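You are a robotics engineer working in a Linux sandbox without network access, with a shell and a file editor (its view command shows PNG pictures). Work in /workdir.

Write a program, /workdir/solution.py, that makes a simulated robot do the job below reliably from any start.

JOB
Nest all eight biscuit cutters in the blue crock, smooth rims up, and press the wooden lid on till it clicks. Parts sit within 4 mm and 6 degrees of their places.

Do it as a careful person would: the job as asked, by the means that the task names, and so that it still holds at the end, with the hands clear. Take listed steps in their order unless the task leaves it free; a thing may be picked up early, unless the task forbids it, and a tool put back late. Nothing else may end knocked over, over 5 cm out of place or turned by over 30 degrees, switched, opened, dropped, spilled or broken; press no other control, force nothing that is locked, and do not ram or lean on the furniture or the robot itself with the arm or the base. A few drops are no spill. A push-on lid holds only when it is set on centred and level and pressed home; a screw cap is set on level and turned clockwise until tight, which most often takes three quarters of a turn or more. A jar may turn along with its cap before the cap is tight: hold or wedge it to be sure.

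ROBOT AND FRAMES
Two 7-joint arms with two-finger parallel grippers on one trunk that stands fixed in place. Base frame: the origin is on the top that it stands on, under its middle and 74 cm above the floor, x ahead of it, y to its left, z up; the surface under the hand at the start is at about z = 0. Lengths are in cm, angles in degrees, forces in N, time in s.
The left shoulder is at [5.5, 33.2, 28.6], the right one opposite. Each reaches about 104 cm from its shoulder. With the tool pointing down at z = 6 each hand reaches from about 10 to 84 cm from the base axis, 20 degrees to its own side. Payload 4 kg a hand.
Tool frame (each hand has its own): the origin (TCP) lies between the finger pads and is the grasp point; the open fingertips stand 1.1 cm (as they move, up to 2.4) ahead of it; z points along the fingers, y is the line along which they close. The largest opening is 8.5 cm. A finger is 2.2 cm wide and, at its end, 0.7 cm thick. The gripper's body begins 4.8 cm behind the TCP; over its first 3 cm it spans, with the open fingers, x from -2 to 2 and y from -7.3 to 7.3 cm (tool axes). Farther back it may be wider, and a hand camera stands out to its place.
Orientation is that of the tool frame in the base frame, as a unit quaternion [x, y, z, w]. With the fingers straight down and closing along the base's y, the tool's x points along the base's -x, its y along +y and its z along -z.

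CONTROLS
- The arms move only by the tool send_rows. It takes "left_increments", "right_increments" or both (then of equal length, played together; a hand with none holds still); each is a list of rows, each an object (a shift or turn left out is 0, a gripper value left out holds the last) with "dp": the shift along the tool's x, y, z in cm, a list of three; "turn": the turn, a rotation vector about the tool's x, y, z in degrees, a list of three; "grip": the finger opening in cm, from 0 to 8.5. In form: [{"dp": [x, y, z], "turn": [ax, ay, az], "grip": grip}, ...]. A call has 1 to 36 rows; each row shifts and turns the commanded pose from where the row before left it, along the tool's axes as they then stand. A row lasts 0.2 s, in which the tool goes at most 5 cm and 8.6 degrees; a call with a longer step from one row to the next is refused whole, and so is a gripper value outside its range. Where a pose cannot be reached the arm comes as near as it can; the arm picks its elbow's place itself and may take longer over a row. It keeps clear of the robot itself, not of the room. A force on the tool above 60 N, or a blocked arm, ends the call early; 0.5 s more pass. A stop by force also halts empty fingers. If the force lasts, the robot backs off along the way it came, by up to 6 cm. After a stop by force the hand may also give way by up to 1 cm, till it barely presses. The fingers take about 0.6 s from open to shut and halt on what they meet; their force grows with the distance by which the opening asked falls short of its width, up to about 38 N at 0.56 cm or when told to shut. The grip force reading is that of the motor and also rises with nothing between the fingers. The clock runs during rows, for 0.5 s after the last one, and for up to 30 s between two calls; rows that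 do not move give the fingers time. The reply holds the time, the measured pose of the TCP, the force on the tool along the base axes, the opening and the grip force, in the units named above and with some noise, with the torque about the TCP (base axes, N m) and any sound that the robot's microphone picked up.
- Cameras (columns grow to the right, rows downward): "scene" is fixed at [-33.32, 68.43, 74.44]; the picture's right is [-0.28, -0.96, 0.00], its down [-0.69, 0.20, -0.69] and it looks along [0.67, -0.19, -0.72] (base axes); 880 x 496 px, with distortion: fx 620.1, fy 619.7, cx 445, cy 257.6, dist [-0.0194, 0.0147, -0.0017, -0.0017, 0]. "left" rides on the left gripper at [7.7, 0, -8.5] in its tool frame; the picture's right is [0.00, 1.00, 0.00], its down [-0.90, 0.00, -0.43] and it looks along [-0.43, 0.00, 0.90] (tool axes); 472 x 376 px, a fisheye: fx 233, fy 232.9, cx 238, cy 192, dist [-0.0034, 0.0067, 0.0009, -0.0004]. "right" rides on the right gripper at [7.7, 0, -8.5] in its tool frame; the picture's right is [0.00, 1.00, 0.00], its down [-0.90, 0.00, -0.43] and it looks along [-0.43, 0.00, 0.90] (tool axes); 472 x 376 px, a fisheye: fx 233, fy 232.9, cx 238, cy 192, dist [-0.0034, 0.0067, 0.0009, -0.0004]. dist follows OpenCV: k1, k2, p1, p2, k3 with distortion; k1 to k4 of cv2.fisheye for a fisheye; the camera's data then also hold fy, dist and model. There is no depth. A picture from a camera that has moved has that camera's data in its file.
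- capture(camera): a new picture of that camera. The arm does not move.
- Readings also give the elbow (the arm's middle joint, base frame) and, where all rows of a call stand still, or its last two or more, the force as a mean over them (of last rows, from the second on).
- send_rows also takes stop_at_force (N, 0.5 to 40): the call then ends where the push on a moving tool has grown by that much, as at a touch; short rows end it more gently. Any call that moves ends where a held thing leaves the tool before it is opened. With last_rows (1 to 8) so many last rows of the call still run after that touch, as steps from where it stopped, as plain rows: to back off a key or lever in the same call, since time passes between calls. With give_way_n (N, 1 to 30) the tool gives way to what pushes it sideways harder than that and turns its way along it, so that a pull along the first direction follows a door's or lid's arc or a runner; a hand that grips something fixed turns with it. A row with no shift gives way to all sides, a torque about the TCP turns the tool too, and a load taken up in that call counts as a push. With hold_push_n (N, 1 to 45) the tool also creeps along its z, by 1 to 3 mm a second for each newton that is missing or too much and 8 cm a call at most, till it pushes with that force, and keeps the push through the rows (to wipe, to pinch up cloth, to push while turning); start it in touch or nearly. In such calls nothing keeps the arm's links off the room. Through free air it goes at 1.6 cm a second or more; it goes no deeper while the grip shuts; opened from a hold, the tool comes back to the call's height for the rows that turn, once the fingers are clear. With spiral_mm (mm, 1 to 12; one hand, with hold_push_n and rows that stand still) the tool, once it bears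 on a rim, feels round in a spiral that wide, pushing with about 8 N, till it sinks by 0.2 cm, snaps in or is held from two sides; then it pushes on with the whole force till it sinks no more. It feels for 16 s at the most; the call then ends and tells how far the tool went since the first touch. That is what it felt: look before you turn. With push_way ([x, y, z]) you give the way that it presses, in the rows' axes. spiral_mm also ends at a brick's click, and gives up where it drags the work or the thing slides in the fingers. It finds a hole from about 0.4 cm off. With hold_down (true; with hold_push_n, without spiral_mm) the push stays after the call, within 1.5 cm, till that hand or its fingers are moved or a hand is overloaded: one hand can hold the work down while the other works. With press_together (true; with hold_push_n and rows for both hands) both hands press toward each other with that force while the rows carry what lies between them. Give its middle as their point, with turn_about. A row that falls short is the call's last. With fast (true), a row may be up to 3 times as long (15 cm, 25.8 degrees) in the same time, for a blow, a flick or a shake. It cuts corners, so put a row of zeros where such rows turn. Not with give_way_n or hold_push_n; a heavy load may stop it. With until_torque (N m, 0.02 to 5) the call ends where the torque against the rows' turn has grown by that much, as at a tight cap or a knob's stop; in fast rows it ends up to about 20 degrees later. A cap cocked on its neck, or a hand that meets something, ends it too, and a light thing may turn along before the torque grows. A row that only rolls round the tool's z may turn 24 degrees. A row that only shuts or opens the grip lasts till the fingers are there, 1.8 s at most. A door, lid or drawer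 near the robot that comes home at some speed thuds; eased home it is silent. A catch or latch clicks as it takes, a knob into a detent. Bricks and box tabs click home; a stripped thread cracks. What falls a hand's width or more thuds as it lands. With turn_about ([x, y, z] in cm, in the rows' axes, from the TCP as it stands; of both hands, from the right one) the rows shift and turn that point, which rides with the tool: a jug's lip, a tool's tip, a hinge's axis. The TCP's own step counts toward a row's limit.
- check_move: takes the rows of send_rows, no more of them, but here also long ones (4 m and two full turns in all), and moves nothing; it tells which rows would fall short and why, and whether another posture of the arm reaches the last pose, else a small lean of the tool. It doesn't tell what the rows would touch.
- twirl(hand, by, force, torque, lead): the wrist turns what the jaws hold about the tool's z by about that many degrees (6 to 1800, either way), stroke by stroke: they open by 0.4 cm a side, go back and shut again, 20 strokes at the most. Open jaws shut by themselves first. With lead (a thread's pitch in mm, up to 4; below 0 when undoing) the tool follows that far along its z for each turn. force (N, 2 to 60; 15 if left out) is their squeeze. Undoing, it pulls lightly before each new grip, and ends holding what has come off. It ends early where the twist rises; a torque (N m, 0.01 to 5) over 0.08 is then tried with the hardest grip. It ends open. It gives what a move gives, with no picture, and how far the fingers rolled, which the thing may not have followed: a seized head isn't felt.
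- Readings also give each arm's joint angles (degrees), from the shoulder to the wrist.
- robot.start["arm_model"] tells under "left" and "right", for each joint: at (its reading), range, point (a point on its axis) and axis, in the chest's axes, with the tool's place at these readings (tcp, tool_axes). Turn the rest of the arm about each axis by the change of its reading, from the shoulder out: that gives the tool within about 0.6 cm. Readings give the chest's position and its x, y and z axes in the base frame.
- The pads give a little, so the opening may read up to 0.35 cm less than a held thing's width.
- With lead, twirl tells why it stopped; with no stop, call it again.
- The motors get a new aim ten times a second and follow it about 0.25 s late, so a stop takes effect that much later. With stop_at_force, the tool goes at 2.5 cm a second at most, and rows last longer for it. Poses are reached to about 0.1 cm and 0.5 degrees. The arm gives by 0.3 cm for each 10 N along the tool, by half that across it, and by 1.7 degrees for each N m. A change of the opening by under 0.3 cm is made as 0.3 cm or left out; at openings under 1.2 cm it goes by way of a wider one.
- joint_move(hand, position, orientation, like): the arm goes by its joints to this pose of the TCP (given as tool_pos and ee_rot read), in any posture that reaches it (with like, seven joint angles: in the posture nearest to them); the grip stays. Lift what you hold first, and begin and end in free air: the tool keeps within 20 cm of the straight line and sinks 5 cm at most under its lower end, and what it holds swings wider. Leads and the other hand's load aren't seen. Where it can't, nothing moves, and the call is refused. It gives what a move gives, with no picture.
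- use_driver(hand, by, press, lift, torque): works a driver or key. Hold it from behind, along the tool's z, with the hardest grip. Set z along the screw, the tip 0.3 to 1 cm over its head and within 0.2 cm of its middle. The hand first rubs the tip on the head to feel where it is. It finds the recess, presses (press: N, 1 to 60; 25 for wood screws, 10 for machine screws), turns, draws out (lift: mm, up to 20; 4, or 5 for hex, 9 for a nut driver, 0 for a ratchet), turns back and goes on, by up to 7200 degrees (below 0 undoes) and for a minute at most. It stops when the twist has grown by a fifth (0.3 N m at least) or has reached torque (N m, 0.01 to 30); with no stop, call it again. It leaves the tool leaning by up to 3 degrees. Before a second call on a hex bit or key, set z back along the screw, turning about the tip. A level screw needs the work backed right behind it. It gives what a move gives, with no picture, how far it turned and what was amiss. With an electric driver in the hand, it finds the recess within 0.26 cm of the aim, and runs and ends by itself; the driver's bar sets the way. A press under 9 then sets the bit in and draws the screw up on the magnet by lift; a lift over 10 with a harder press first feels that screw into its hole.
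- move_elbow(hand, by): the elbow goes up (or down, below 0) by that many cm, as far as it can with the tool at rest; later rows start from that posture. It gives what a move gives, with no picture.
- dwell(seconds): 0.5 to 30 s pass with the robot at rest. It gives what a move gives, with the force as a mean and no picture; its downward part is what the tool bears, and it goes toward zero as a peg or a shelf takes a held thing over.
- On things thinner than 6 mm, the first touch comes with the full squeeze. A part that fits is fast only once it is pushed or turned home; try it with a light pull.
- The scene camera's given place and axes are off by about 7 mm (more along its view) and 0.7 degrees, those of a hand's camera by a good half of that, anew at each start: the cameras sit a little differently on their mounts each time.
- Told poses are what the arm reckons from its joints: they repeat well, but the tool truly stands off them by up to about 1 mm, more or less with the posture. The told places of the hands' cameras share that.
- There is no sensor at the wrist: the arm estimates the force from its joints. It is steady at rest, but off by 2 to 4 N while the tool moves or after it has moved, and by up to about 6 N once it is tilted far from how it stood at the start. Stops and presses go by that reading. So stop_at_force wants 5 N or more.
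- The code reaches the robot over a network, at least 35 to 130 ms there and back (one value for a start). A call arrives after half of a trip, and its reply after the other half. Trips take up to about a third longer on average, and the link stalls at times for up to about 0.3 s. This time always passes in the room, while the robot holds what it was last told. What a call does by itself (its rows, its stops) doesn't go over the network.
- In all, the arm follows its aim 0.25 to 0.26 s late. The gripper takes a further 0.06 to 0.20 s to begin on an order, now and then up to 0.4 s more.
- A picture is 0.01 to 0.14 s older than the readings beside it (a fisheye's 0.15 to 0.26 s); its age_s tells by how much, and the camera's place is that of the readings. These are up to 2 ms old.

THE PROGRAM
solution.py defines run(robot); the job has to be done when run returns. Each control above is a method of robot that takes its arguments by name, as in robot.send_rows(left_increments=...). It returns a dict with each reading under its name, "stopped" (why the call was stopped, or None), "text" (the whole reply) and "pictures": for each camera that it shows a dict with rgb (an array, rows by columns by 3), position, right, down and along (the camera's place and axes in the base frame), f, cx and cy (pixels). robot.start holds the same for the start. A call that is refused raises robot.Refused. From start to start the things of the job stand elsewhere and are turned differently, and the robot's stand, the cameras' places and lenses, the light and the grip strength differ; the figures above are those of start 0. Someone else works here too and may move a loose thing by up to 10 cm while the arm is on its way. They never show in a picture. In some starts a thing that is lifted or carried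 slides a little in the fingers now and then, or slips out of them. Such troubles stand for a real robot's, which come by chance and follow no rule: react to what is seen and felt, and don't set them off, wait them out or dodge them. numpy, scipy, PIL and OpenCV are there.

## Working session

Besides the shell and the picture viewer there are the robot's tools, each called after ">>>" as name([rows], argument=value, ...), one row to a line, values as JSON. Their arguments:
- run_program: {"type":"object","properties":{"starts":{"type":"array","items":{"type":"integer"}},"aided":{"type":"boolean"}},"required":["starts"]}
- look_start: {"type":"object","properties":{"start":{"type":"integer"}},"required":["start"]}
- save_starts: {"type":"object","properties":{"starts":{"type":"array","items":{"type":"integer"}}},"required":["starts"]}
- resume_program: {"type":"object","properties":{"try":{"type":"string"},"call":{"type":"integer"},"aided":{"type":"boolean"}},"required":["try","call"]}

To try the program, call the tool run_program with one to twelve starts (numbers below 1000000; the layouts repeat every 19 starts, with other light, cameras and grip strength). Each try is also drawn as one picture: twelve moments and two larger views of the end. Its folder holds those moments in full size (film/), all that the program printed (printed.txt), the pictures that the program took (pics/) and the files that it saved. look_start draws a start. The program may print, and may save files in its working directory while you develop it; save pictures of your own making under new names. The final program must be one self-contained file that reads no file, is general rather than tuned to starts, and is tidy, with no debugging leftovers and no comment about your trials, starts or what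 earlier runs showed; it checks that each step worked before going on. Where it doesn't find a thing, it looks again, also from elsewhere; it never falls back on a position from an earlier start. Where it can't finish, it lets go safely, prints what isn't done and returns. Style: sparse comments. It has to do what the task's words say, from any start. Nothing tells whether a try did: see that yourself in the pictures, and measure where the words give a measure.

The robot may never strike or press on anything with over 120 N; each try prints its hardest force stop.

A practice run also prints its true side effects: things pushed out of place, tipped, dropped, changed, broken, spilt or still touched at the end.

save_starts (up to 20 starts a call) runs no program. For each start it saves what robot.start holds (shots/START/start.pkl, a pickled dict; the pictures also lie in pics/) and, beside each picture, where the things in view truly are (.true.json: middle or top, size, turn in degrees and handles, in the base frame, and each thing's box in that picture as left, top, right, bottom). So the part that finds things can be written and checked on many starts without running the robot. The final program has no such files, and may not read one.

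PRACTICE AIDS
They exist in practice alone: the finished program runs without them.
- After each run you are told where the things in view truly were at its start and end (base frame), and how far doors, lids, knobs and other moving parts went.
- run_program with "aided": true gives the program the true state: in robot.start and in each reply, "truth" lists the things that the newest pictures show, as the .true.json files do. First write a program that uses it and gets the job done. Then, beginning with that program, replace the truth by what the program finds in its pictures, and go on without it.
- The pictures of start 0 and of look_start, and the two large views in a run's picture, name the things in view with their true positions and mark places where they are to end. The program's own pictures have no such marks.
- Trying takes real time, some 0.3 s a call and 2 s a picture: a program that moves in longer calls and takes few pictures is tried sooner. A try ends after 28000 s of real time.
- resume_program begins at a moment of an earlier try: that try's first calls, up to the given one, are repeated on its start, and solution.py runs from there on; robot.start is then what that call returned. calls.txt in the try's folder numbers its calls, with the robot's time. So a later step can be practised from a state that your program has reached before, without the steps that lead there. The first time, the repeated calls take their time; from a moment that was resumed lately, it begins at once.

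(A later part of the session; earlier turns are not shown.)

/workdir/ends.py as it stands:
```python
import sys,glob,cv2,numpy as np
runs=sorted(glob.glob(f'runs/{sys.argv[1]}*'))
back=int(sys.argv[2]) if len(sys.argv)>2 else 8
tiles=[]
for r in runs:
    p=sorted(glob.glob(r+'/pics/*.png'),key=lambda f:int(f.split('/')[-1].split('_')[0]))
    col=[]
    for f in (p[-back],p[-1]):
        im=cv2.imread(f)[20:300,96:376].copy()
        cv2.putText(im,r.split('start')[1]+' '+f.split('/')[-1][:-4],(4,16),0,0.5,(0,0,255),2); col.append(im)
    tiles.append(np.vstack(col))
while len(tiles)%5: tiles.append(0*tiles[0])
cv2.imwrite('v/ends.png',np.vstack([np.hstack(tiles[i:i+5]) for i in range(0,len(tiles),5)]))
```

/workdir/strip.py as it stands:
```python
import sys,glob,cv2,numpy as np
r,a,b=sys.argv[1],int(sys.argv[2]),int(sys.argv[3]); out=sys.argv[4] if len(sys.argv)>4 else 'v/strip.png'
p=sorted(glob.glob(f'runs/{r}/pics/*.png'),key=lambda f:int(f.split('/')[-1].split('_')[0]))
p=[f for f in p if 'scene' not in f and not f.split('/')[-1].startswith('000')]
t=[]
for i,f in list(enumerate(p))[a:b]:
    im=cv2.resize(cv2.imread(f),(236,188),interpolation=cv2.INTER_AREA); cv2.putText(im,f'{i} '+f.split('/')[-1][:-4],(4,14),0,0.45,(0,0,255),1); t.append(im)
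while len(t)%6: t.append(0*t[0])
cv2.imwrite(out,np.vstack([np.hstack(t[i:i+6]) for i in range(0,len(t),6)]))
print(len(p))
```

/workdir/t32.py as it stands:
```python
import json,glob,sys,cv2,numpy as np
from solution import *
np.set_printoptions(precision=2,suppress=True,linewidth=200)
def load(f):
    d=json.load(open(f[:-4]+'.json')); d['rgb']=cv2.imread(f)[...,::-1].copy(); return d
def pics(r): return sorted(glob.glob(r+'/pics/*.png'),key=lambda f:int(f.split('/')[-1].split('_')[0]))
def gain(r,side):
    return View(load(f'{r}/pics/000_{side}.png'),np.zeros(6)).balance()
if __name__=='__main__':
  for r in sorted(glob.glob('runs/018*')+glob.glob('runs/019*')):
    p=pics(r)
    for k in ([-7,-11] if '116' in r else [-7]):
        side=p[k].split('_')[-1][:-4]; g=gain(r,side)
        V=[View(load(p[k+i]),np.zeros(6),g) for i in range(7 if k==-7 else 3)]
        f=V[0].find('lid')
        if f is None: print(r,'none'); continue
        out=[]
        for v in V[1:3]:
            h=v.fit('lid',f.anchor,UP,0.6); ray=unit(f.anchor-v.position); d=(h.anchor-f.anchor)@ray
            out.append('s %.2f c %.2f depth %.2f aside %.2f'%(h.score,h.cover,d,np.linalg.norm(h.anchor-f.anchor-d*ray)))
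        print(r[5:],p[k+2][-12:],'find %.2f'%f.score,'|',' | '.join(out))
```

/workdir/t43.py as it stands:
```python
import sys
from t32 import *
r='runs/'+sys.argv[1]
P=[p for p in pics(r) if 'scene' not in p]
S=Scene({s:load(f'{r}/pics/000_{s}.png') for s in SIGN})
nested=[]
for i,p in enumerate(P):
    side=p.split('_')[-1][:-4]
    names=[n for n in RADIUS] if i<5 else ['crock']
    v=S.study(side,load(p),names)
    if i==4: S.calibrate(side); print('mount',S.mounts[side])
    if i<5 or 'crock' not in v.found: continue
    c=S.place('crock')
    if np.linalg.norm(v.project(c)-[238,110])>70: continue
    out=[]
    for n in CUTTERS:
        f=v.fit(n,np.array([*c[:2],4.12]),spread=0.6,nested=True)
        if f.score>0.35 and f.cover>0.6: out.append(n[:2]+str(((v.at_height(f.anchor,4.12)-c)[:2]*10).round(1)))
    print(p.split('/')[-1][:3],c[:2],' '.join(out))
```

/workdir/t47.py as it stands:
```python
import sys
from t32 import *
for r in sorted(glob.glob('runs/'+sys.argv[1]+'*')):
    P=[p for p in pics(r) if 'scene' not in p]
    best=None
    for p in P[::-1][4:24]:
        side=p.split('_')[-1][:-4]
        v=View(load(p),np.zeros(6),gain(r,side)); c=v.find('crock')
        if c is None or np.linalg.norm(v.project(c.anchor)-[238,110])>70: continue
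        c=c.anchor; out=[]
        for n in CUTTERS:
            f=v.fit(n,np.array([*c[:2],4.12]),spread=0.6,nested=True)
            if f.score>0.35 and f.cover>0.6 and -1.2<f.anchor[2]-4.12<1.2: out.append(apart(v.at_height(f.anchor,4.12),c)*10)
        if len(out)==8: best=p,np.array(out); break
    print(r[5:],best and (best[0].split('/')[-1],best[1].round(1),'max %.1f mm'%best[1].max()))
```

>>> run_program(starts=[310,311,312,313,314,315,316,317,318,319])

```text
start 310: the program ran to its end; ended at 384 s after 280 calls; force stops 0; side effects: none; picture: runs/028_start310/film.png
truly, at the start (base frame, cm): stoneware crock middle [39.0, 21.0, 2.2], turned 76.0 degrees; white biscuit cutter middle [58.4, 23.1, 1.6], turned 30.0 degrees; teal biscuit cutter middle [37.7, 39.1, 1.6], turned -94.0 degrees; green biscuit cutter middle [40.1, -3.4, 1.6], turned -92.0 degrees; yellow biscuit cutter middle [17.2, 37.8, 1.6], turned 100.0 degrees; orange biscuit cutter middle [27.1, 3.5, 1.6], turned 44.0 degrees; red biscuit cutter middle [26.1, 18.6, 1.6], turned 177.0 degrees; pink biscuit cutter middle [25.3, 31.3, 1.6], turned 95.0 degrees; purple biscuit cutter middle [19.6, 1.9, 1.6], turned -133.0 degrees; wooden lid middle [55.8, -1.5, 1.8], turned 130.0 degrees; gingerbread door gable middle [42.4, -18.8, 5.2], turned -90.0 degrees; gingerbread side wall middle [38.6, -18.8, 3.6], turned -90.0 degrees; gingerbread side wall middle [34.8, -18.8, 3.6], turned -90.0 degrees; gingerbread back gable middle [46.2, -18.8, 5.2], turned -90.0 degrees; wall biscuit holder middle [40.5, -18.8, 0.9], turned -90.0 degrees; gingerbread roof panel middle [27.0, -18.8, 1.1], turned 0.0 degrees
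truly, at the end (base frame, cm): stoneware crock middle [39.0, 21.0, 2.2], turned 76.0 degrees; white biscuit cutter middle [39.0, 21.0, 2.6], turned 30.0 degrees; teal biscuit cutter middle [38.9, 21.0, 2.6], turned -88.0 degrees; green biscuit cutter middle [39.0, 21.1, 2.6], turned -92.0 degrees; yellow biscuit cutter middle [39.0, 20.9, 2.6], turned 98.0 degrees; orange biscuit cutter middle [39.0, 21.0, 2.6], turned 45.0 degrees; red biscuit cutter middle [39.1, 20.9, 2.6], turned 178.0 degrees; pink biscuit cutter middle [39.0, 21.0, 2.6], turned 99.0 degrees; purple biscuit cutter middle [38.8, 21.0, 2.6], turned -137.0 degrees; wooden lid middle [39.0, 21.0, 5.4], turned 130.0 degrees; gingerbread door gable middle [42.4, -18.8, 5.2], turned -90.0 degrees; gingerbread back gable middle [46.2, -18.8, 5.2], turned -90.0 degrees; gingerbread side wall middle [38.6, -18.8, 3.6], turned -90.0 degrees; gingerbread side wall middle [34.8, -18.8, 3.6], turned -90.0 degrees; wall biscuit holder middle [40.5, -18.8, 0.9], turned -90.0 degrees
All eight cutters are nested and the lid has clicked home.

start 311: the program ran to its end; ended at 425 s after 295 calls; force stops 0; side effects: none; picture: runs/028_start311/film.png
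truly, at the start (base frame, cm): stoneware crock middle [30.2, 16.6, 2.2], turned 176.0 degrees; white biscuit cutter middle [17.6, 27.1, 1.6], turned -116.0 degrees; teal biscuit cutter middle [43.6, 14.8, 1.6], turned -48.0 degrees; green biscuit cutter middle [55.2, 14.7, 1.6], turned -114.0 degrees; yellow biscuit cutter middle [43.5, 38.0, 1.6], turned 169.0 degrees; orange biscuit cutter middle [31.9, 6.4, 1.6], turned -91.0 degrees; red biscuit cutter middle [51.7, 24.7, 1.6], turned -104.0 degrees; pink biscuit cutter middle [14.0, 10.3, 1.6], turned -121.0 degrees; purple biscuit cutter middle [21.9, 1.8, 1.6], turned 37.0 degrees; wooden lid middle [53.2, 0.6, 1.8], turned -155.0 degrees; gingerbread door gable middle [42.4, -18.8, 5.2], turned -90.0 degrees; gingerbread side wall middle [38.6, -18.8, 3.6], turned -90.0 degrees; gingerbread side wall middle [34.8, -18.8, 3.6], turned -90.0 degrees; gingerbread back gable middle [46.2, -18.8, 5.2], turned -90.0 degrees; wall biscuit holder middle [40.5, -18.8, 0.9], turned -90.0 degrees; gingerbread roof panel middle [27.0, -18.8, 1.1], turned 0.0 degrees
truly, at the end (base frame, cm): stoneware crock middle [30.2, 16.6, 2.2], turned 176.0 degrees; white biscuit cutter middle [30.4, 16.5, 2.6], turned -117.0 degrees; teal biscuit cutter middle [30.2, 16.6, 2.6], turned -48.0 degrees; green biscuit cutter middle [30.2, 16.6, 2.6], turned -113.0 degrees; yellow biscuit cutter middle [30.2, 16.6, 2.6], turned 145.0 degrees; orange biscuit cutter middle [30.2, 16.6, 2.6], turned -92.0 degrees; red biscuit cutter middle [30.2, 16.6, 2.6], turned -106.0 degrees; pink biscuit cutter middle [30.2, 16.6, 2.6], turned -120.0 degrees; purple biscuit cutter middle [30.2, 16.5, 2.6], turned 40.0 degrees; wooden lid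 middle [30.2, 16.6, 5.4], turned -157.0 degrees; gingerbread side wall middle [34.8, -18.8, 3.6], turned -90.0 degrees; gingerbread side wall middle [38.6, -18.8, 3.6], turned -90.0 degrees; gingerbread roof panel middle [27.0, -18.8, 1.1], turned 0.0 degrees; gingerbread door gable middle [42.4, -18.8, 5.2], turned -90.0 degrees; wall biscuit holder middle [40.5, -18.8, 0.9], turned -90.0 degrees; gingerbread back gable middle [46.2, -18.8, 5.2], turned -90.0 degrees
Trying again: the fingers missed lid
All eight cutters are nested and the lid has clicked home.

start 312: the program ran to its end; ended at 441 s after 304 calls; force stops 0; side effects: none; picture: runs/028_start312/film.png
truly, at the start (base frame, cm): stoneware crock middle [35.5, 21.8, 2.2], turned -106.0 degrees; white biscuit cutter middle [51.9, 29.7, 1.6], turned -163.0 degrees; teal biscuit cutter middle [47.3, 42.1, 1.6], turned 62.0 degrees; green biscuit cutter middle [24.9, 5.4, 1.6], turned 39.0 degrees; yellow biscuit cutter middle [30.3, 35.0, 1.6], turned -39.0 degrees; orange biscuit cutter middle [39.4, 10.6, 1.6], turned -92.0 degrees; red biscuit cutter middle [31.1, 44.6, 1.6], turned 126.0 degrees; pink biscuit cutter middle [37.2, 52.0, 1.6], turned -175.0 degrees; purple biscuit cutter middle [22.5, 39.9, 1.6], turned 89.0 degrees; wooden lid middle [49.4, 16.5, 1.8], turned 177.0 degrees; gingerbread door gable middle [42.4, -8.8, 5.2], turned -90.0 degrees; gingerbread side wall middle [38.6, -8.8, 3.6], turned -90.0 degrees; gingerbread side wall middle [34.8, -8.8, 3.6], turned -90.0 degrees; gingerbread back gable middle [46.2, -8.8, 5.2], turned -90.0 degrees; wall biscuit holder middle [40.5, -8.8, 0.9], turned -90.0 degrees; gingerbread roof panel middle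 [27.0, -8.8, 1.1], turned 0.0 degrees
truly, at the end (base frame, cm): stoneware crock middle [35.5, 21.8, 2.2], turned -106.0 degrees; white biscuit cutter middle [35.6, 21.9, 2.6], turned -171.0 degrees; teal biscuit cutter middle [35.5, 21.8, 2.6], turned 31.0 degrees; green biscuit cutter middle [35.6, 21.8, 2.6], turned 39.0 degrees; yellow biscuit cutter middle [35.5, 21.7, 2.6], turned -38.0 degrees; orange biscuit cutter middle [35.5, 21.8, 2.6], turned -92.0 degrees; red biscuit cutter middle [35.5, 21.8, 2.6], turned 143.0 degrees; pink biscuit cutter middle [35.4, 21.8, 2.6], turned 129.0 degrees; purple biscuit cutter middle [35.5, 21.8, 2.6], turned 92.0 degrees; wooden lid middle [35.5, 21.8, 5.4], turned 178.0 degrees; gingerbread side wall middle [34.8, -8.8, 3.6], turned -90.0 degrees; gingerbread side wall middle [38.6, -8.8, 3.6], turned -90.0 degrees; gingerbread door gable middle [42.4, -8.8, 5.2], turned -90.0 degrees; gingerbread back gable middle [46.2, -8.8, 5.2], turned -90.0 degrees; wall biscuit holder middle [40.5, -8.8, 0.9], turned -90.0 degrees; gingerbread roof panel middle [27.0, -8.8, 1.1], turned 0.0 degrees
All eight cutters are nested and the lid has clicked home.

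start 313: the program ran to its end; ended at 386 s after 286 calls; force stops 0; side effects: none; picture: runs/028_start313/film.png
truly, at the start (base frame, cm): stoneware crock middle [35.4, 12.9, 2.2], turned 167.0 degrees; white biscuit cutter middle [56.3, 21.5, 1.6], turned -68.0 degrees; teal biscuit cutter middle [19.9, 17.6, 1.6], turned -62.0 degrees; green biscuit cutter middle [43.2, 25.0, 1.6], turned 4.0 degrees; yellow biscuit cutter middle [31.5, 35.8, 1.6], turned 59.0 degrees; orange biscuit cutter middle [37.5, -0.7, 1.6], turned 107.0 degrees; red biscuit cutter middle [32.9, 24.0, 1.6], turned -158.0 degrees; pink biscuit cutter middle [19.1, 5.5, 1.6], turned 62.0 degrees; purple biscuit cutter middle [23.2, 33.3, 1.6], turned 57.0 degrees; wooden lid middle [55.3, 5.4, 1.8], turned 61.0 degrees; gingerbread door gable middle [42.4, -18.8, 5.2], turned -90.0 degrees; gingerbread side wall middle [38.6, -18.8, 3.6], turned -90.0 degrees; gingerbread side wall middle [34.8, -18.8, 3.6], turned -90.0 degrees; gingerbread back gable middle [46.2, -18.8, 5.2], turned -90.0 degrees; wall biscuit holder middle [40.5, -18.8, 0.9], turned -90.0 degrees; gingerbread roof panel middle [27.0, -18.8, 1.1], turned 0.0 degrees
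truly, at the end (base frame, cm): stoneware crock middle [35.4, 12.9, 2.2], turned 167.0 degrees; white biscuit cutter middle [35.5, 12.8, 2.6], turned -68.0 degrees; teal biscuit cutter middle [35.5, 12.8, 2.6], turned -59.0 degrees; green biscuit cutter middle [35.5, 12.8, 2.6], turned 3.0 degrees; yellow biscuit cutter middle [35.5, 12.9, 2.6], turned 57.0 degrees; orange biscuit cutter middle [35.4, 13.0, 2.6], turned 109.0 degrees; red biscuit cutter middle [35.4, 12.9, 2.6], turned -158.0 degrees; pink biscuit cutter middle [35.4, 13.0, 2.6], turned 58.0 degrees; purple biscuit cutter middle [35.6, 12.9, 2.6], turned 55.0 degrees; wooden lid middle [35.4, 12.9, 5.4], turned 61.0 degrees; gingerbread side wall middle [34.8, -18.8, 3.6], turned -90.0 degrees; gingerbread side wall middle [38.6, -18.8, 3.6], turned -90.0 degrees; gingerbread door gable middle [42.4, -18.8, 5.2], turned -90.0 degrees; gingerbread back gable middle [46.2, -18.8, 5.2], turned -90.0 degrees; wall biscuit holder middle [40.5, -18.8, 0.9], turned -90.0 degrees; gingerbread roof panel middle [27.0, -18.8, 1.1], turned 0.0 degrees
All eight cutters are nested and the lid has clicked home.

start 314: the program ran to its end; ended at 402 s after 278 calls; force stops 0; side effects: none; picture: runs/028_start314/film.png
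truly, at the start (base frame, cm): stoneware crock middle [20.6, 35.7, 2.2], turned -1.0 degrees; white biscuit cutter middle [45.0, 23.6, 1.6], turned -102.0 degrees; teal biscuit cutter middle [43.0, 37.7, 1.6], turned 89.0 degrees; green biscuit cutter middle [39.2, 9.6, 1.6], turned 52.0 degrees; yellow biscuit cutter middle [24.3, 18.9, 1.6], turned -127.0 degrees; orange biscuit cutter middle [27.2, -2.4, 1.6], turned 42.0 degrees; red biscuit cutter middle [33.7, 21.2, 1.6], turned 88.0 degrees; pink biscuit cutter middle [18.5, 7.3, 1.6], turned -178.0 degrees; purple biscuit cutter middle [28.4, 27.0, 1.6], turned 113.0 degrees; wooden lid middle [52.0, 3.9, 1.8], turned -170.0 degrees; gingerbread door gable middle [42.4, -13.8, 5.2], turned -90.0 degrees; gingerbread side wall middle [38.6, -13.8, 3.6], turned -90.0 degrees; gingerbread side wall middle [34.8, -13.8, 3.6], turned -90.0 degrees; gingerbread back gable middle [46.2, -13.8, 5.2], turned -90.0 degrees; wall biscuit holder middle [40.5, -13.8, 0.9], turned -90.0 degrees; gingerbread roof panel middle [27.0, -13.8, 1.1], turned 0.0 degrees
truly, at the end (base frame, cm): stoneware crock middle [20.6, 35.6, 2.2], turned -1.0 degrees; white biscuit cutter middle [20.7, 35.6, 2.6], turned -65.0 degrees; teal biscuit cutter middle [20.8, 35.7, 2.6], turned 105.0 degrees; green biscuit cutter middle [20.8, 35.7, 2.6], turned 56.0 degrees; yellow biscuit cutter middle [20.8, 35.6, 2.6], turned -127.0 degrees; orange biscuit cutter middle [20.6, 35.5, 2.6], turned -169.0 degrees; red biscuit cutter middle [20.7, 35.6, 2.6], turned 88.0 degrees; pink biscuit cutter middle [20.7, 35.6, 2.6], turned -177.0 degrees; purple biscuit cutter middle [20.7, 35.6, 2.6], turned 113.0 degrees; wooden lid middle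 [20.6, 35.6, 5.4], turned -169.0 degrees
All eight cutters are nested and the lid has clicked home.

start 315: the program ran to its end; ended at 474 s after 337 calls; force stops 0; side effects: none; picture: runs/028_start315/film.png
truly, at the start (base frame, cm): stoneware crock middle [36.2, 13.7, 2.2], turned -91.0 degrees; white biscuit cutter middle [51.8, 29.4, 1.6], turned -80.0 degrees; teal biscuit cutter middle [36.0, 33.5, 1.6], turned -123.0 degrees; green biscuit cutter middle [17.8, 5.0, 1.6], turned -116.0 degrees; yellow biscuit cutter middle [15.9, 29.1, 1.6], turned 43.0 degrees; orange biscuit cutter middle [29.9, -5.0, 1.6], turned -91.0 degrees; red biscuit cutter middle [26.3, 38.9, 1.6], turned 120.0 degrees; pink biscuit cutter middle [21.9, 18.6, 1.6], turned 130.0 degrees; purple biscuit cutter middle [44.8, 20.9, 1.6], turned 62.0 degrees; wooden lid middle [54.5, 9.1, 1.8], turned 111.0 degrees; gingerbread door gable middle [42.4, -18.8, 5.2], turned -90.0 degrees; gingerbread side wall middle [38.6, -18.8, 3.6], turned -90.0 degrees; gingerbread side wall middle [34.8, -18.8, 3.6], turned -90.0 degrees; gingerbread back gable middle [46.2, -18.8, 5.2], turned -90.0 degrees; wall biscuit holder middle [40.5, -18.8, 0.9], turned -90.0 degrees; gingerbread roof panel middle [27.0, -18.8, 1.1], turned 0.0 degrees
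truly, at the end (base frame, cm): stoneware crock middle [36.2, 13.7, 2.2], turned -91.0 degrees; white biscuit cutter middle [36.1, 13.6, 2.6], turned -81.0 degrees; teal biscuit cutter middle [36.2, 13.6, 2.6], turned -122.0 degrees; green biscuit cutter middle [36.1, 13.7, 2.6], turned -116.0 degrees; yellow biscuit cutter middle [36.2, 13.7, 2.6], turned 41.0 degrees; orange biscuit cutter middle [36.2, 13.7, 2.6], turned -90.0 degrees; red biscuit cutter middle [36.1, 13.6, 2.6], turned 123.0 degrees; pink biscuit cutter middle [36.1, 13.6, 2.6], turned 136.0 degrees; purple biscuit cutter middle [36.2, 13.6, 2.6], turned 59.0 degrees; wooden lid middle [36.2, 13.7, 5.4], turned 111.0 degrees; gingerbread side wall middle [34.8, -18.8, 3.6], turned -90.0 degrees; gingerbread side wall middle [38.6, -18.8, 3.6], turned -90.0 degrees; gingerbread door gable middle [42.4, -18.8, 5.2], turned -90.0 degrees; gingerbread back gable middle [46.2, -18.8, 5.2], turned -90.0 degrees; wall biscuit holder middle [40.5, -18.8, 0.9], turned -90.0 degrees; gingerbread roof panel middle [27.0, -18.8, 1.1], turned 0.0 degrees
Trying again: red has slid too far in the fingers
Trying again: pink has slid too far in the fingers
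All eight cutters are nested and the lid has clicked home.

start 316: the program ran to its end; ended at 466 s after 318 calls; force stops 0; side effects: none; picture: runs/028_start316/film.png
truly, at the start (base frame, cm): stoneware crock middle [42.1, 14.5, 2.2], turned 171.0 degrees; white biscuit cutter middle [59.4, 31.2, 1.6], turned -6.0 degrees; teal biscuit cutter middle [36.8, 37.1, 1.6], turned 147.0 degrees; green biscuit cutter middle [22.8, 2.1, 1.6], turned 31.0 degrees; yellow biscuit cutter middle [24.8, 38.3, 1.6], turned 49.0 degrees; orange biscuit cutter middle [36.4, -4.9, 1.6], turned -113.0 degrees; red biscuit cutter middle [44.5, 26.3, 1.6], turned 37.0 degrees; pink biscuit cutter middle [14.4, 16.3, 1.6], turned 175.0 degrees; purple biscuit cutter middle [20.8, 21.6, 1.6], turned 38.0 degrees; wooden lid middle [51.9, -0.6, 1.8], turned -166.0 degrees; gingerbread door gable middle [42.4, -18.8, 5.2], turned -90.0 degrees; gingerbread side wall middle [38.6, -18.8, 3.6], turned -90.0 degrees; gingerbread side wall middle [34.8, -18.8, 3.6], turned -90.0 degrees; gingerbread back gable middle [46.2, -18.8, 5.2], turned -90.0 degrees; wall biscuit holder middle [40.5, -18.8, 0.9], turned -90.0 degrees; gingerbread roof panel middle [27.0, -18.8, 1.1], turned 0.0 degrees
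truly, at the end (base frame, cm): stoneware crock middle [42.1, 14.5, 2.2], turned 171.0 degrees; white biscuit cutter middle [42.1, 14.4, 2.6], turned -17.0 degrees; teal biscuit cutter middle [42.1, 14.4, 2.6], turned 116.0 degrees; green biscuit cutter middle [42.1, 14.5, 2.6], turned 31.0 degrees; yellow biscuit cutter middle [42.1, 14.6, 2.6], turned -41.0 degrees; orange biscuit cutter middle [42.1, 14.6, 2.6], turned -112.0 degrees; red biscuit cutter middle [42.1, 14.5, 2.6], turned 36.0 degrees; pink biscuit cutter middle [42.1, 14.4, 2.6], turned 165.0 degrees; purple biscuit cutter middle [42.1, 14.5, 2.6], turned 39.0 degrees; wooden lid middle [42.1, 14.5, 5.4], turned -166.0 degrees; gingerbread door gable middle [42.4, -18.8, 5.2], turned -90.0 degrees; gingerbread back gable middle [46.2, -18.8, 5.2], turned -90.0 degrees; gingerbread side wall middle [38.6, -18.8, 3.6], turned -90.0 degrees; gingerbread side wall middle [34.8, -18.8, 3.6], turned -90.0 degrees; wall biscuit holder middle [40.5, -18.8, 0.9], turned -90.0 degrees; gingerbread roof panel middle [27.0, -18.8, 1.1], turned 0.0 degrees
Trying again: yellow is no longer under the hand
All eight cutters are nested and the lid has clicked home.

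start 317: the program ran to its end; ended at 507 s after 342 calls; force stops 0; side effects: none; picture: runs/028_start317/film.png
truly, at the start (base frame, cm): stoneware crock middle [33.7, 41.5, 2.2], turned -93.0 degrees; white biscuit cutter middle [52.4, 39.1, 1.6], turned 38.0 degrees; teal biscuit cutter middle [42.8, 56.2, 1.6], turned 107.0 degrees; green biscuit cutter middle [35.4, 14.4, 1.6], turned -56.0 degrees; yellow biscuit cutter middle [24.9, 52.7, 1.6], turned 102.0 degrees; orange biscuit cutter middle [30.6, 30.4, 1.6], turned -178.0 degrees; red biscuit cutter middle [18.6, 39.7, 1.6], turned 109.0 degrees; pink biscuit cutter middle [11.7, 47.2, 1.6], turned 63.0 degrees; purple biscuit cutter middle [25.2, 13.4, 1.6], turned 6.0 degrees; wooden lid middle [50.0, 17.4, 1.8], turned 0.0 degrees; gingerbread door gable middle [42.4, 1.2, 5.2], turned -90.0 degrees; gingerbread side wall middle [38.6, 1.2, 3.6], turned -90.0 degrees; gingerbread side wall middle [34.8, 1.2, 3.6], turned -90.0 degrees; gingerbread back gable middle [46.2, 1.2, 5.2], turned -90.0 degrees; wall biscuit holder middle [40.5, 1.2, 0.9], turned -90.0 degrees; gingerbread roof panel middle [27.0, 1.2, 1.1], turned 0.0 degrees
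truly, at the end (base frame, cm): stoneware crock middle [33.7, 41.5, 2.2], turned -93.0 degrees; wooden lid middle [33.7, 41.5, 5.4], turned -23.0 degrees; orange lollipop middle [34.8, -40.2, 3.4], turned -90.0 degrees; striped candy stick middle [24.0, -21.0, 1.2], turned 0.0 degrees; slate platter middle [37.0, -21.0, 1.2], turned -90.0 degrees; stick rest middle [24.0, -21.0, 0.6], turned -90.0 degrees; gingerbread roof panel middle [27.0, -43.2, 1.1], turned 0.0 degrees; gingerbread side wall middle [34.8, 1.2, 3.6], turned -90.0 degrees; garden biscuit holder middle [40.5, -43.2, 1.2], turned -90.0 degrees; gingerbread roof panel middle [27.0, 1.2, 1.1], turned 0.0 degrees; gingerbread side wall middle [38.6, 1.2, 3.6], turned -90.0 degrees; gingerbread door gable middle [42.4, 1.2, 5.2], turned -90.0 degrees; gingerbread leaflet middle [63.4, -21.0, 13.3], turned -90.0 degrees; wall biscuit holder middle [40.5, 1.2, 0.9], turned -90.0 degrees
Trying again: pink has slid too far in the fingers
All eight cutters are nested and the lid has clicked home.

start 318: the program ran to its end; ended at 496 s after 326 calls; force stops 0; side effects: none; picture: runs/028_start318/film.png
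truly, at the start (base frame, cm): stoneware crock middle [33.8, 18.3, 2.2], turned -73.0 degrees; white biscuit cutter middle [54.6, 31.8, 1.6], turned 85.0 degrees; teal biscuit cutter middle [39.7, 34.3, 1.6], turned -85.0 degrees; green biscuit cutter middle [49.9, -3.0, 1.6], turned -75.0 degrees; yellow biscuit cutter middle [29.6, 34.0, 1.6], turned -175.0 degrees; orange biscuit cutter middle [25.8, -6.1, 1.6], turned -79.0 degrees; red biscuit cutter middle [20.1, 38.8, 1.6], turned -85.0 degrees; pink biscuit cutter middle [40.1, 4.8, 1.6], turned -80.0 degrees; purple biscuit cutter middle [10.0, 21.4, 1.6], turned -81.0 degrees; wooden lid middle [59.9, 12.1, 1.8], turned 77.0 degrees; gingerbread door gable middle [42.4, -18.8, 5.2], turned -90.0 degrees; gingerbread side wall middle [38.6, -18.8, 3.6], turned -90.0 degrees; gingerbread side wall middle [34.8, -18.8, 3.6], turned -90.0 degrees; gingerbread back gable middle [46.2, -18.8, 5.2], turned -90.0 degrees; wall biscuit holder middle [40.5, -18.8, 0.9], turned -90.0 degrees; gingerbread roof panel middle [27.0, -18.8, 1.1], turned 0.0 degrees
truly, at the end (base frame, cm): stoneware crock middle [33.8, 18.2, 2.2], turned -73.0 degrees; white biscuit cutter middle [33.8, 18.2, 2.6], turned 74.0 degrees; teal biscuit cutter middle [33.8, 18.2, 2.6], turned -86.0 degrees; green biscuit cutter middle [33.9, 18.2, 2.6], turned -75.0 degrees; yellow biscuit cutter middle [33.8, 18.2, 2.6], turned -173.0 degrees; orange biscuit cutter middle [33.7, 18.3, 2.6], turned -80.0 degrees; red biscuit cutter middle [33.6, 18.2, 2.6], turned -84.0 degrees; pink biscuit cutter middle [33.7, 18.1, 2.6], turned -78.0 degrees; purple biscuit cutter middle [33.9, 18.1, 2.6], turned -84.0 degrees; wooden lid middle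 [33.8, 18.2, 5.4], turned 77.0 degrees; gingerbread side wall middle [34.8, -18.8, 3.6], turned -90.0 degrees; gingerbread side wall middle [38.6, -18.8, 3.6], turned -90.0 degrees; gingerbread door gable middle [42.4, -18.8, 5.2], turned -90.0 degrees; wall biscuit holder middle [40.5, -18.8, 0.9], turned -90.0 degrees; gingerbread back gable middle [46.2, -18.8, 5.2], turned -90.0 degrees; gingerbread roof panel middle [27.0, -18.8, 1.1], turned 0.0 degrees
Trying again: teal is not seen in its place
All eight cutters are nested and the lid has clicked home.

start 319: the program ran to its end; ended at 479 s after 336 calls; force stops 0; side effects: none; picture: runs/028_start319/film.png
truly, at the start (base frame, cm): stoneware crock middle [10.0, 64.4, 2.2], turned -28.0 degrees; white biscuit cutter middle [51.7, 57.4, 1.6], turned 108.0 degrees; teal biscuit cutter middle [37.2, 54.4, 1.6], turned 29.0 degrees; green biscuit cutter middle [54.4, 43.1, 1.6], turned 22.0 degrees; yellow biscuit cutter middle [22.7, 62.4, 1.6], turned -159.0 degrees; orange biscuit cutter middle [20.4, 39.0, 1.6], turned 32.0 degrees; red biscuit cutter middle [31.9, 30.8, 1.6], turned 68.0 degrees; pink biscuit cutter middle [40.8, 64.2, 1.6], turned -72.0 degrees; purple biscuit cutter middle [33.5, 41.2, 1.6], turned 152.0 degrees; wooden lid middle [53.7, 29.8, 1.8], turned 101.0 degrees; gingerbread door gable middle [42.4, 11.2, 5.2], turned -90.0 degrees; gingerbread side wall middle [38.6, 11.2, 3.6], turned -90.0 degrees; gingerbread side wall middle [34.8, 11.2, 3.6], turned -90.0 degrees; gingerbread back gable middle [46.2, 11.2, 5.2], turned -90.0 degrees; wall biscuit holder middle [40.5, 11.2, 0.9], turned -90.0 degrees; gingerbread roof panel middle [27.0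, 11.2, 1.1], turned 0.0 degrees
truly, at the end (base frame, cm): stoneware crock middle [10.0, 64.4, 2.2], turned -28.0 degrees; wooden lid middle [10.0, 64.4, 5.4], turned 101.0 degrees; orange lollipop middle [34.8, -30.2, 3.4], turned -90.0 degrees; gingerbread roof panel middle [27.0, -33.2, 1.1], turned 0.0 degrees; garden biscuit holder middle [40.5, -33.2, 1.2], turned -90.0 degrees; striped candy stick middle [24.0, -11.0, 1.2], turned 0.0 degrees; slate platter middle [37.0, -11.0, 1.2], turned -90.0 degrees; stick rest middle [24.0, -11.0, 0.6], turned -90.0 degrees
Trying again: white has slid too far in the fingers
All eight cutters are nested and the lid has clicked home.
```

```bash
cd /workdir && cmp solution.py final_027.py && cmp solution.py runs/028_start319/solution.py && echo same; python3 t47.py 028; for s in 317 319; do python3 t43.py 028_start$s | tail -2; done; python3 ends.py 028
```

```text
same
028_start310 ('286_right.png', array([0.6, 1.5, 1.1, 0.6, 0.4, 1. , 0.7, 2.4]), 'max 2.4 mm')
028_start311 None
028_start312 ('312_right.png', array([1.3, 1.4, 0.9, 1.1, 0.4, 1. , 0.6, 0.4]), 'max 1.4 mm')
028_start313 ('291_right.png', array([0.8, 0.2, 0.4, 0.6, 1. , 0.4, 1. , 1.2]), 'max 1.2 mm')
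028_start314 ('284_right.png', array([0.5, 1.8, 1.4, 0.9, 0.6, 1.2, 0.2, 0.3]), 'max 1.8 mm')
028_start315 ('347_right.png', array([0.8, 0.6, 0.5, 0.3, 0.5, 1. , 0.6, 0.4]), 'max 1.0 mm')
028_start316 ('326_right.png', array([0.9, 0.9, 0.5, 0.8, 0.8, 0.7, 0.5, 0.9]), 'max 0.9 mm')
028_start317 ('351_left.png', array([0.8, 1.4, 1.2, 0.3, 0.9, 1.6, 0.3, 1.9]), 'max 1.9 mm')
028_start318 None
028_start319 ('343_left.png', array([0.6, 0.9, 1.5, 0.6, 0.8, 1.2, 1.4, 0.9]), 'max 1.5 mm')
351 [33.48 41.83] wh[-0.6 -0.4] te[-1.3 -0.6] gr[-0.1 -1.1] ye[-0.2 -0.2] or[-0.6  0.7] re[0.8 1.5] pi[ 0.1 -0.2] pu[-0.9 -1.6]
369 [33.84 41.94] wh[-0.1 -0.9] te[ 0.4 -0.8] gr[ 0.1 -1.7] ye[ 0.5 -0.7] or[-0.1  0.2] re[1.5 0.9] pi[ 0.7 -0.6] pu[-0.4 -2. ]
343 [ 9.99 64.39] wh[0.4 0.4] te[0.6 0.6] gr[1.  1.1] ye[ 0.6 -0. ] or[0.9 0.2] re[1.3 0.2] pi[0.5 1.3] pu[0.9 0.3]
363 [10.07 64.39] wh[-0.2  0.5] te[-0.1  1.3] gr[0.6 1.3] ye[0.1 0.1] or[0.2 0.3] re[0.8 0.4] pi[-0.1  1.4] pu[0.2 0.8]
```

View /workdir/v/ends.png

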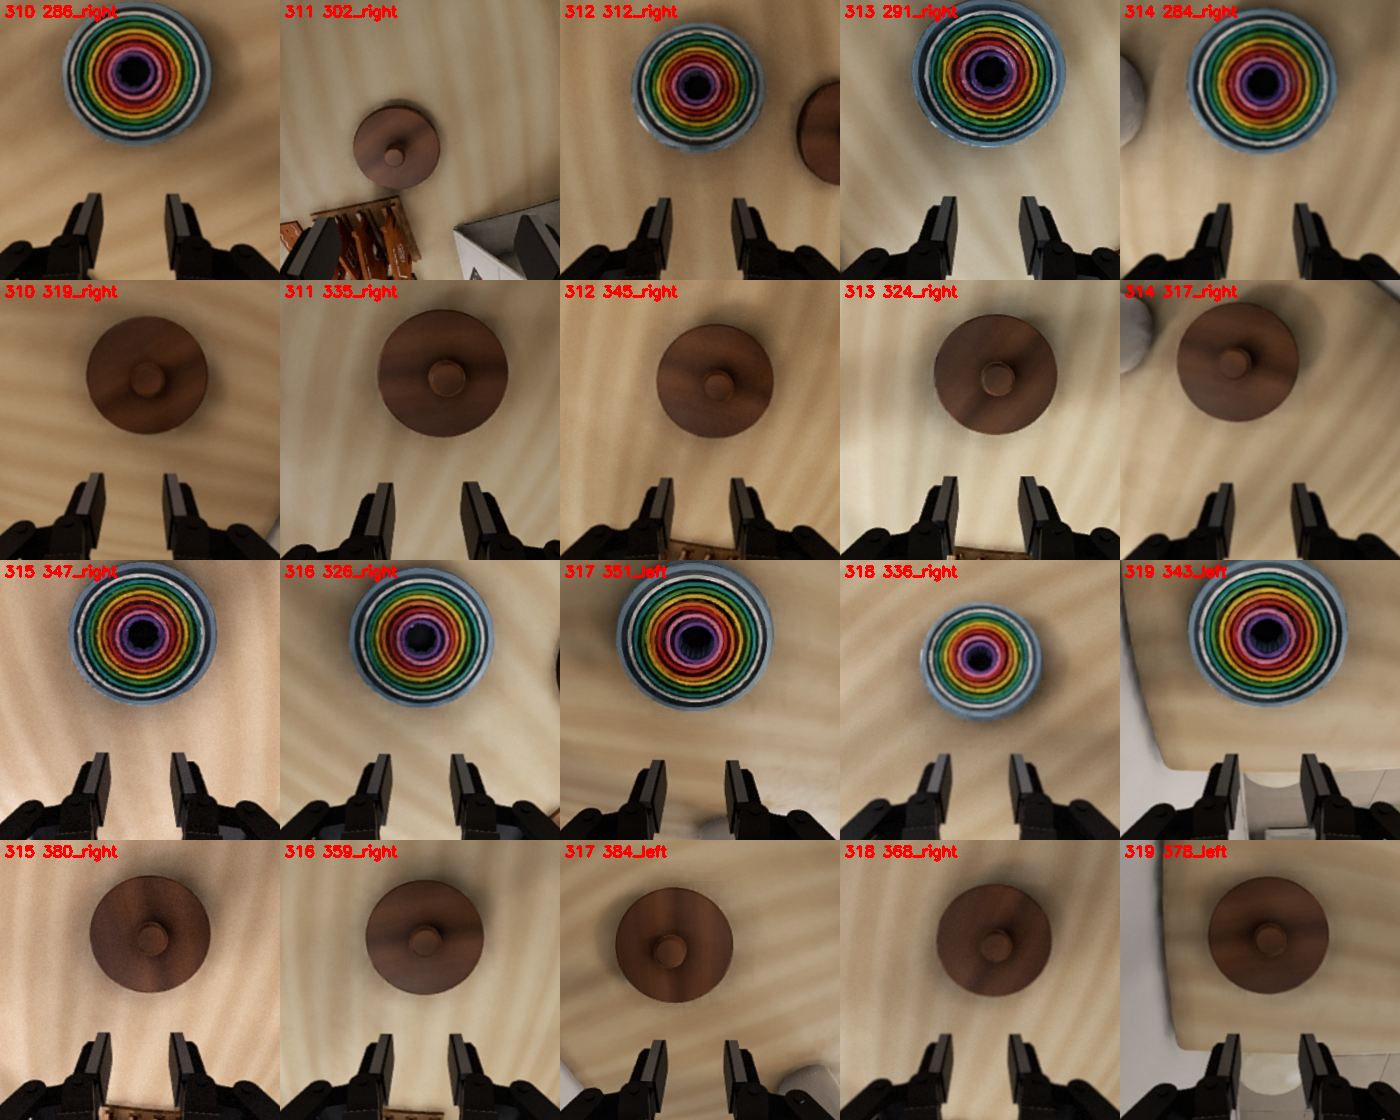

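```bash
cd /workdir && cat > t48.py <<'E'
import glob,cv2,numpy as np
def row(r,idx):
    p=sorted(glob.glob(f'runs/{r}/pics/*.png'),key=lambda f:int(f.split('/')[-1].split('_')[0]))
    p=[f for f in p if 'scene' not in f and not f.split('/')[-1].startswith('000')]
    t=[]
    for i in idx:
        im=cv2.resize(cv2.imread(p[i]),(236,188),interpolation=cv2.INTER_AREA); cv2.putText(im,r[-3:]+' '+p[i].split('/')[-1][:-4],(4,14),0,0.45,(0,0,255),1); t.append(im)
    return np.hstack(t)
rows=[row('028_start311',range(-11,-4)),row('028_start318',range(12,19)),row('027_start302',range(45,52)),row('027_start302',range(52,59)),row('027_start306',range(29,36)),row('027_start306',range(36,43)),row('028_start316',range(20,27))]
cv2.imwrite('v/strip.png',np.vstack(rows))
E
python3 t48.py
```

```text
(no output)
```

View /workdir/v/strip.png

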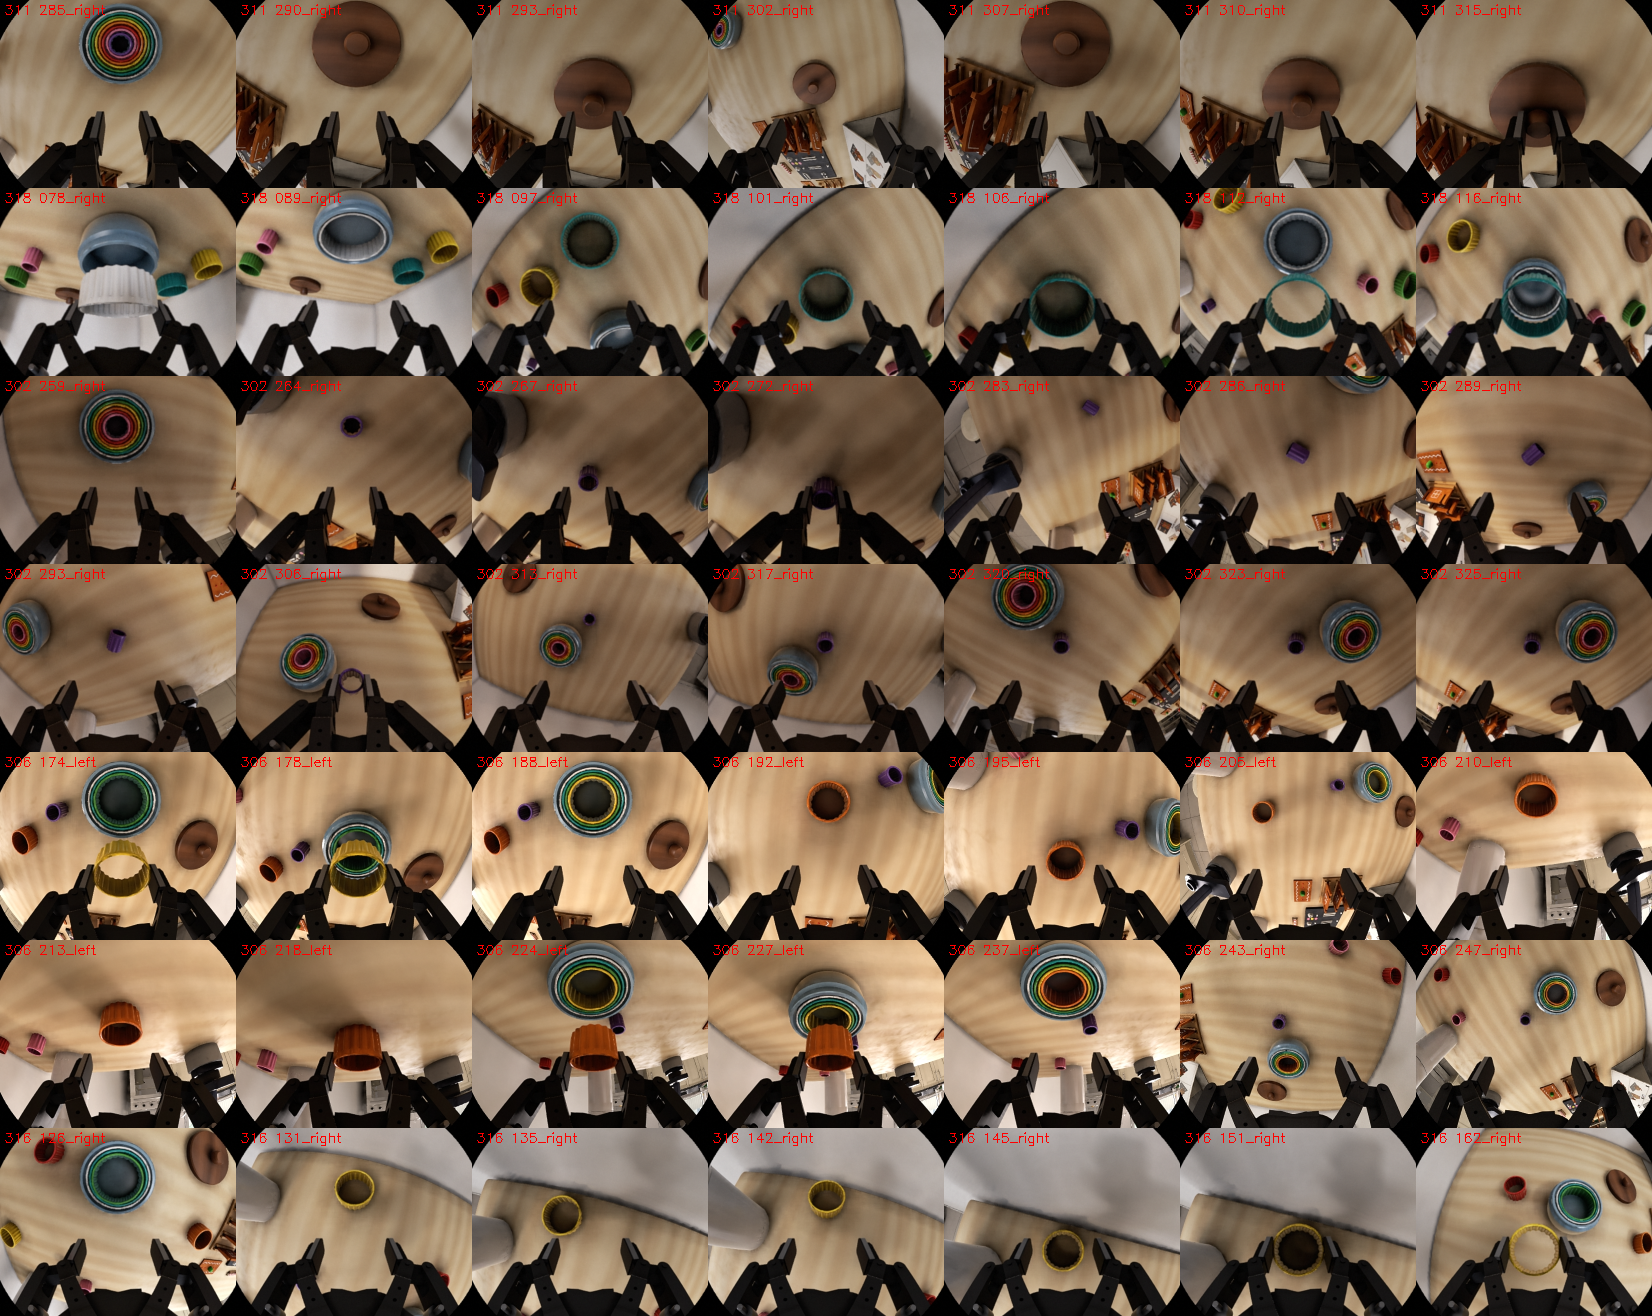

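```bash
cd /workdir && python3 strip.py 028_start318 18 30 v/strip.png; cmp solution.py final_027.py && echo final; cat runs/027_*/printed.txt runs/028_*/printed.txt | sort | uniq -c
```

```text
67
final
     20 All eight cutters are nested and the lid has clicked home.
      3 Trying again: pink has slid too far in the fingers
      1 Trying again: purple has slid too far in the fingers
      1 Trying again: purple slipped out of the fingers
      1 Trying again: red has slid too far in the fingers
      1 Trying again: teal is not seen in its place
      1 Trying again: the fingers missed lid
      1 Trying again: the fingers missed orange
      1 Trying again: white has slid too far in the fingers
      1 Trying again: yellow is no longer under the hand
```

View /workdir/v/strip.png

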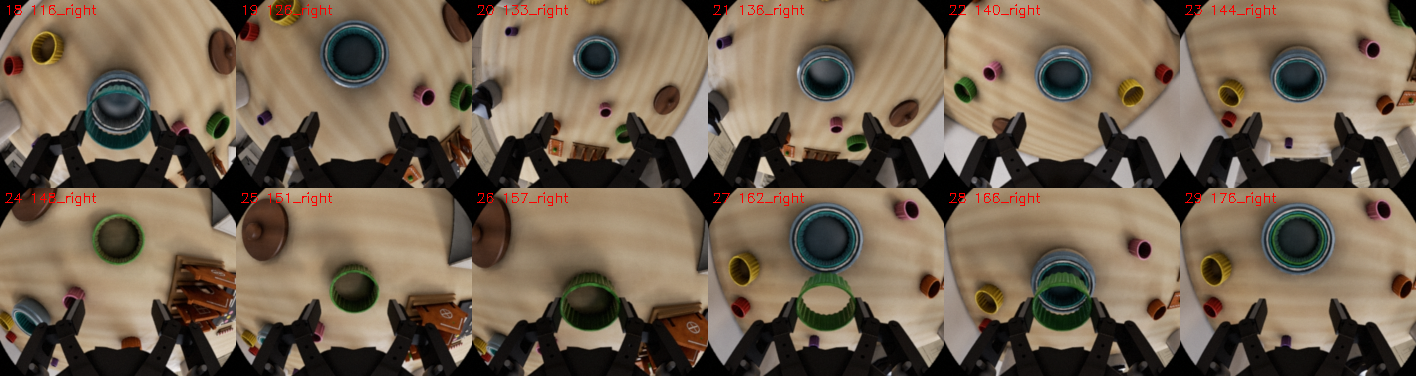

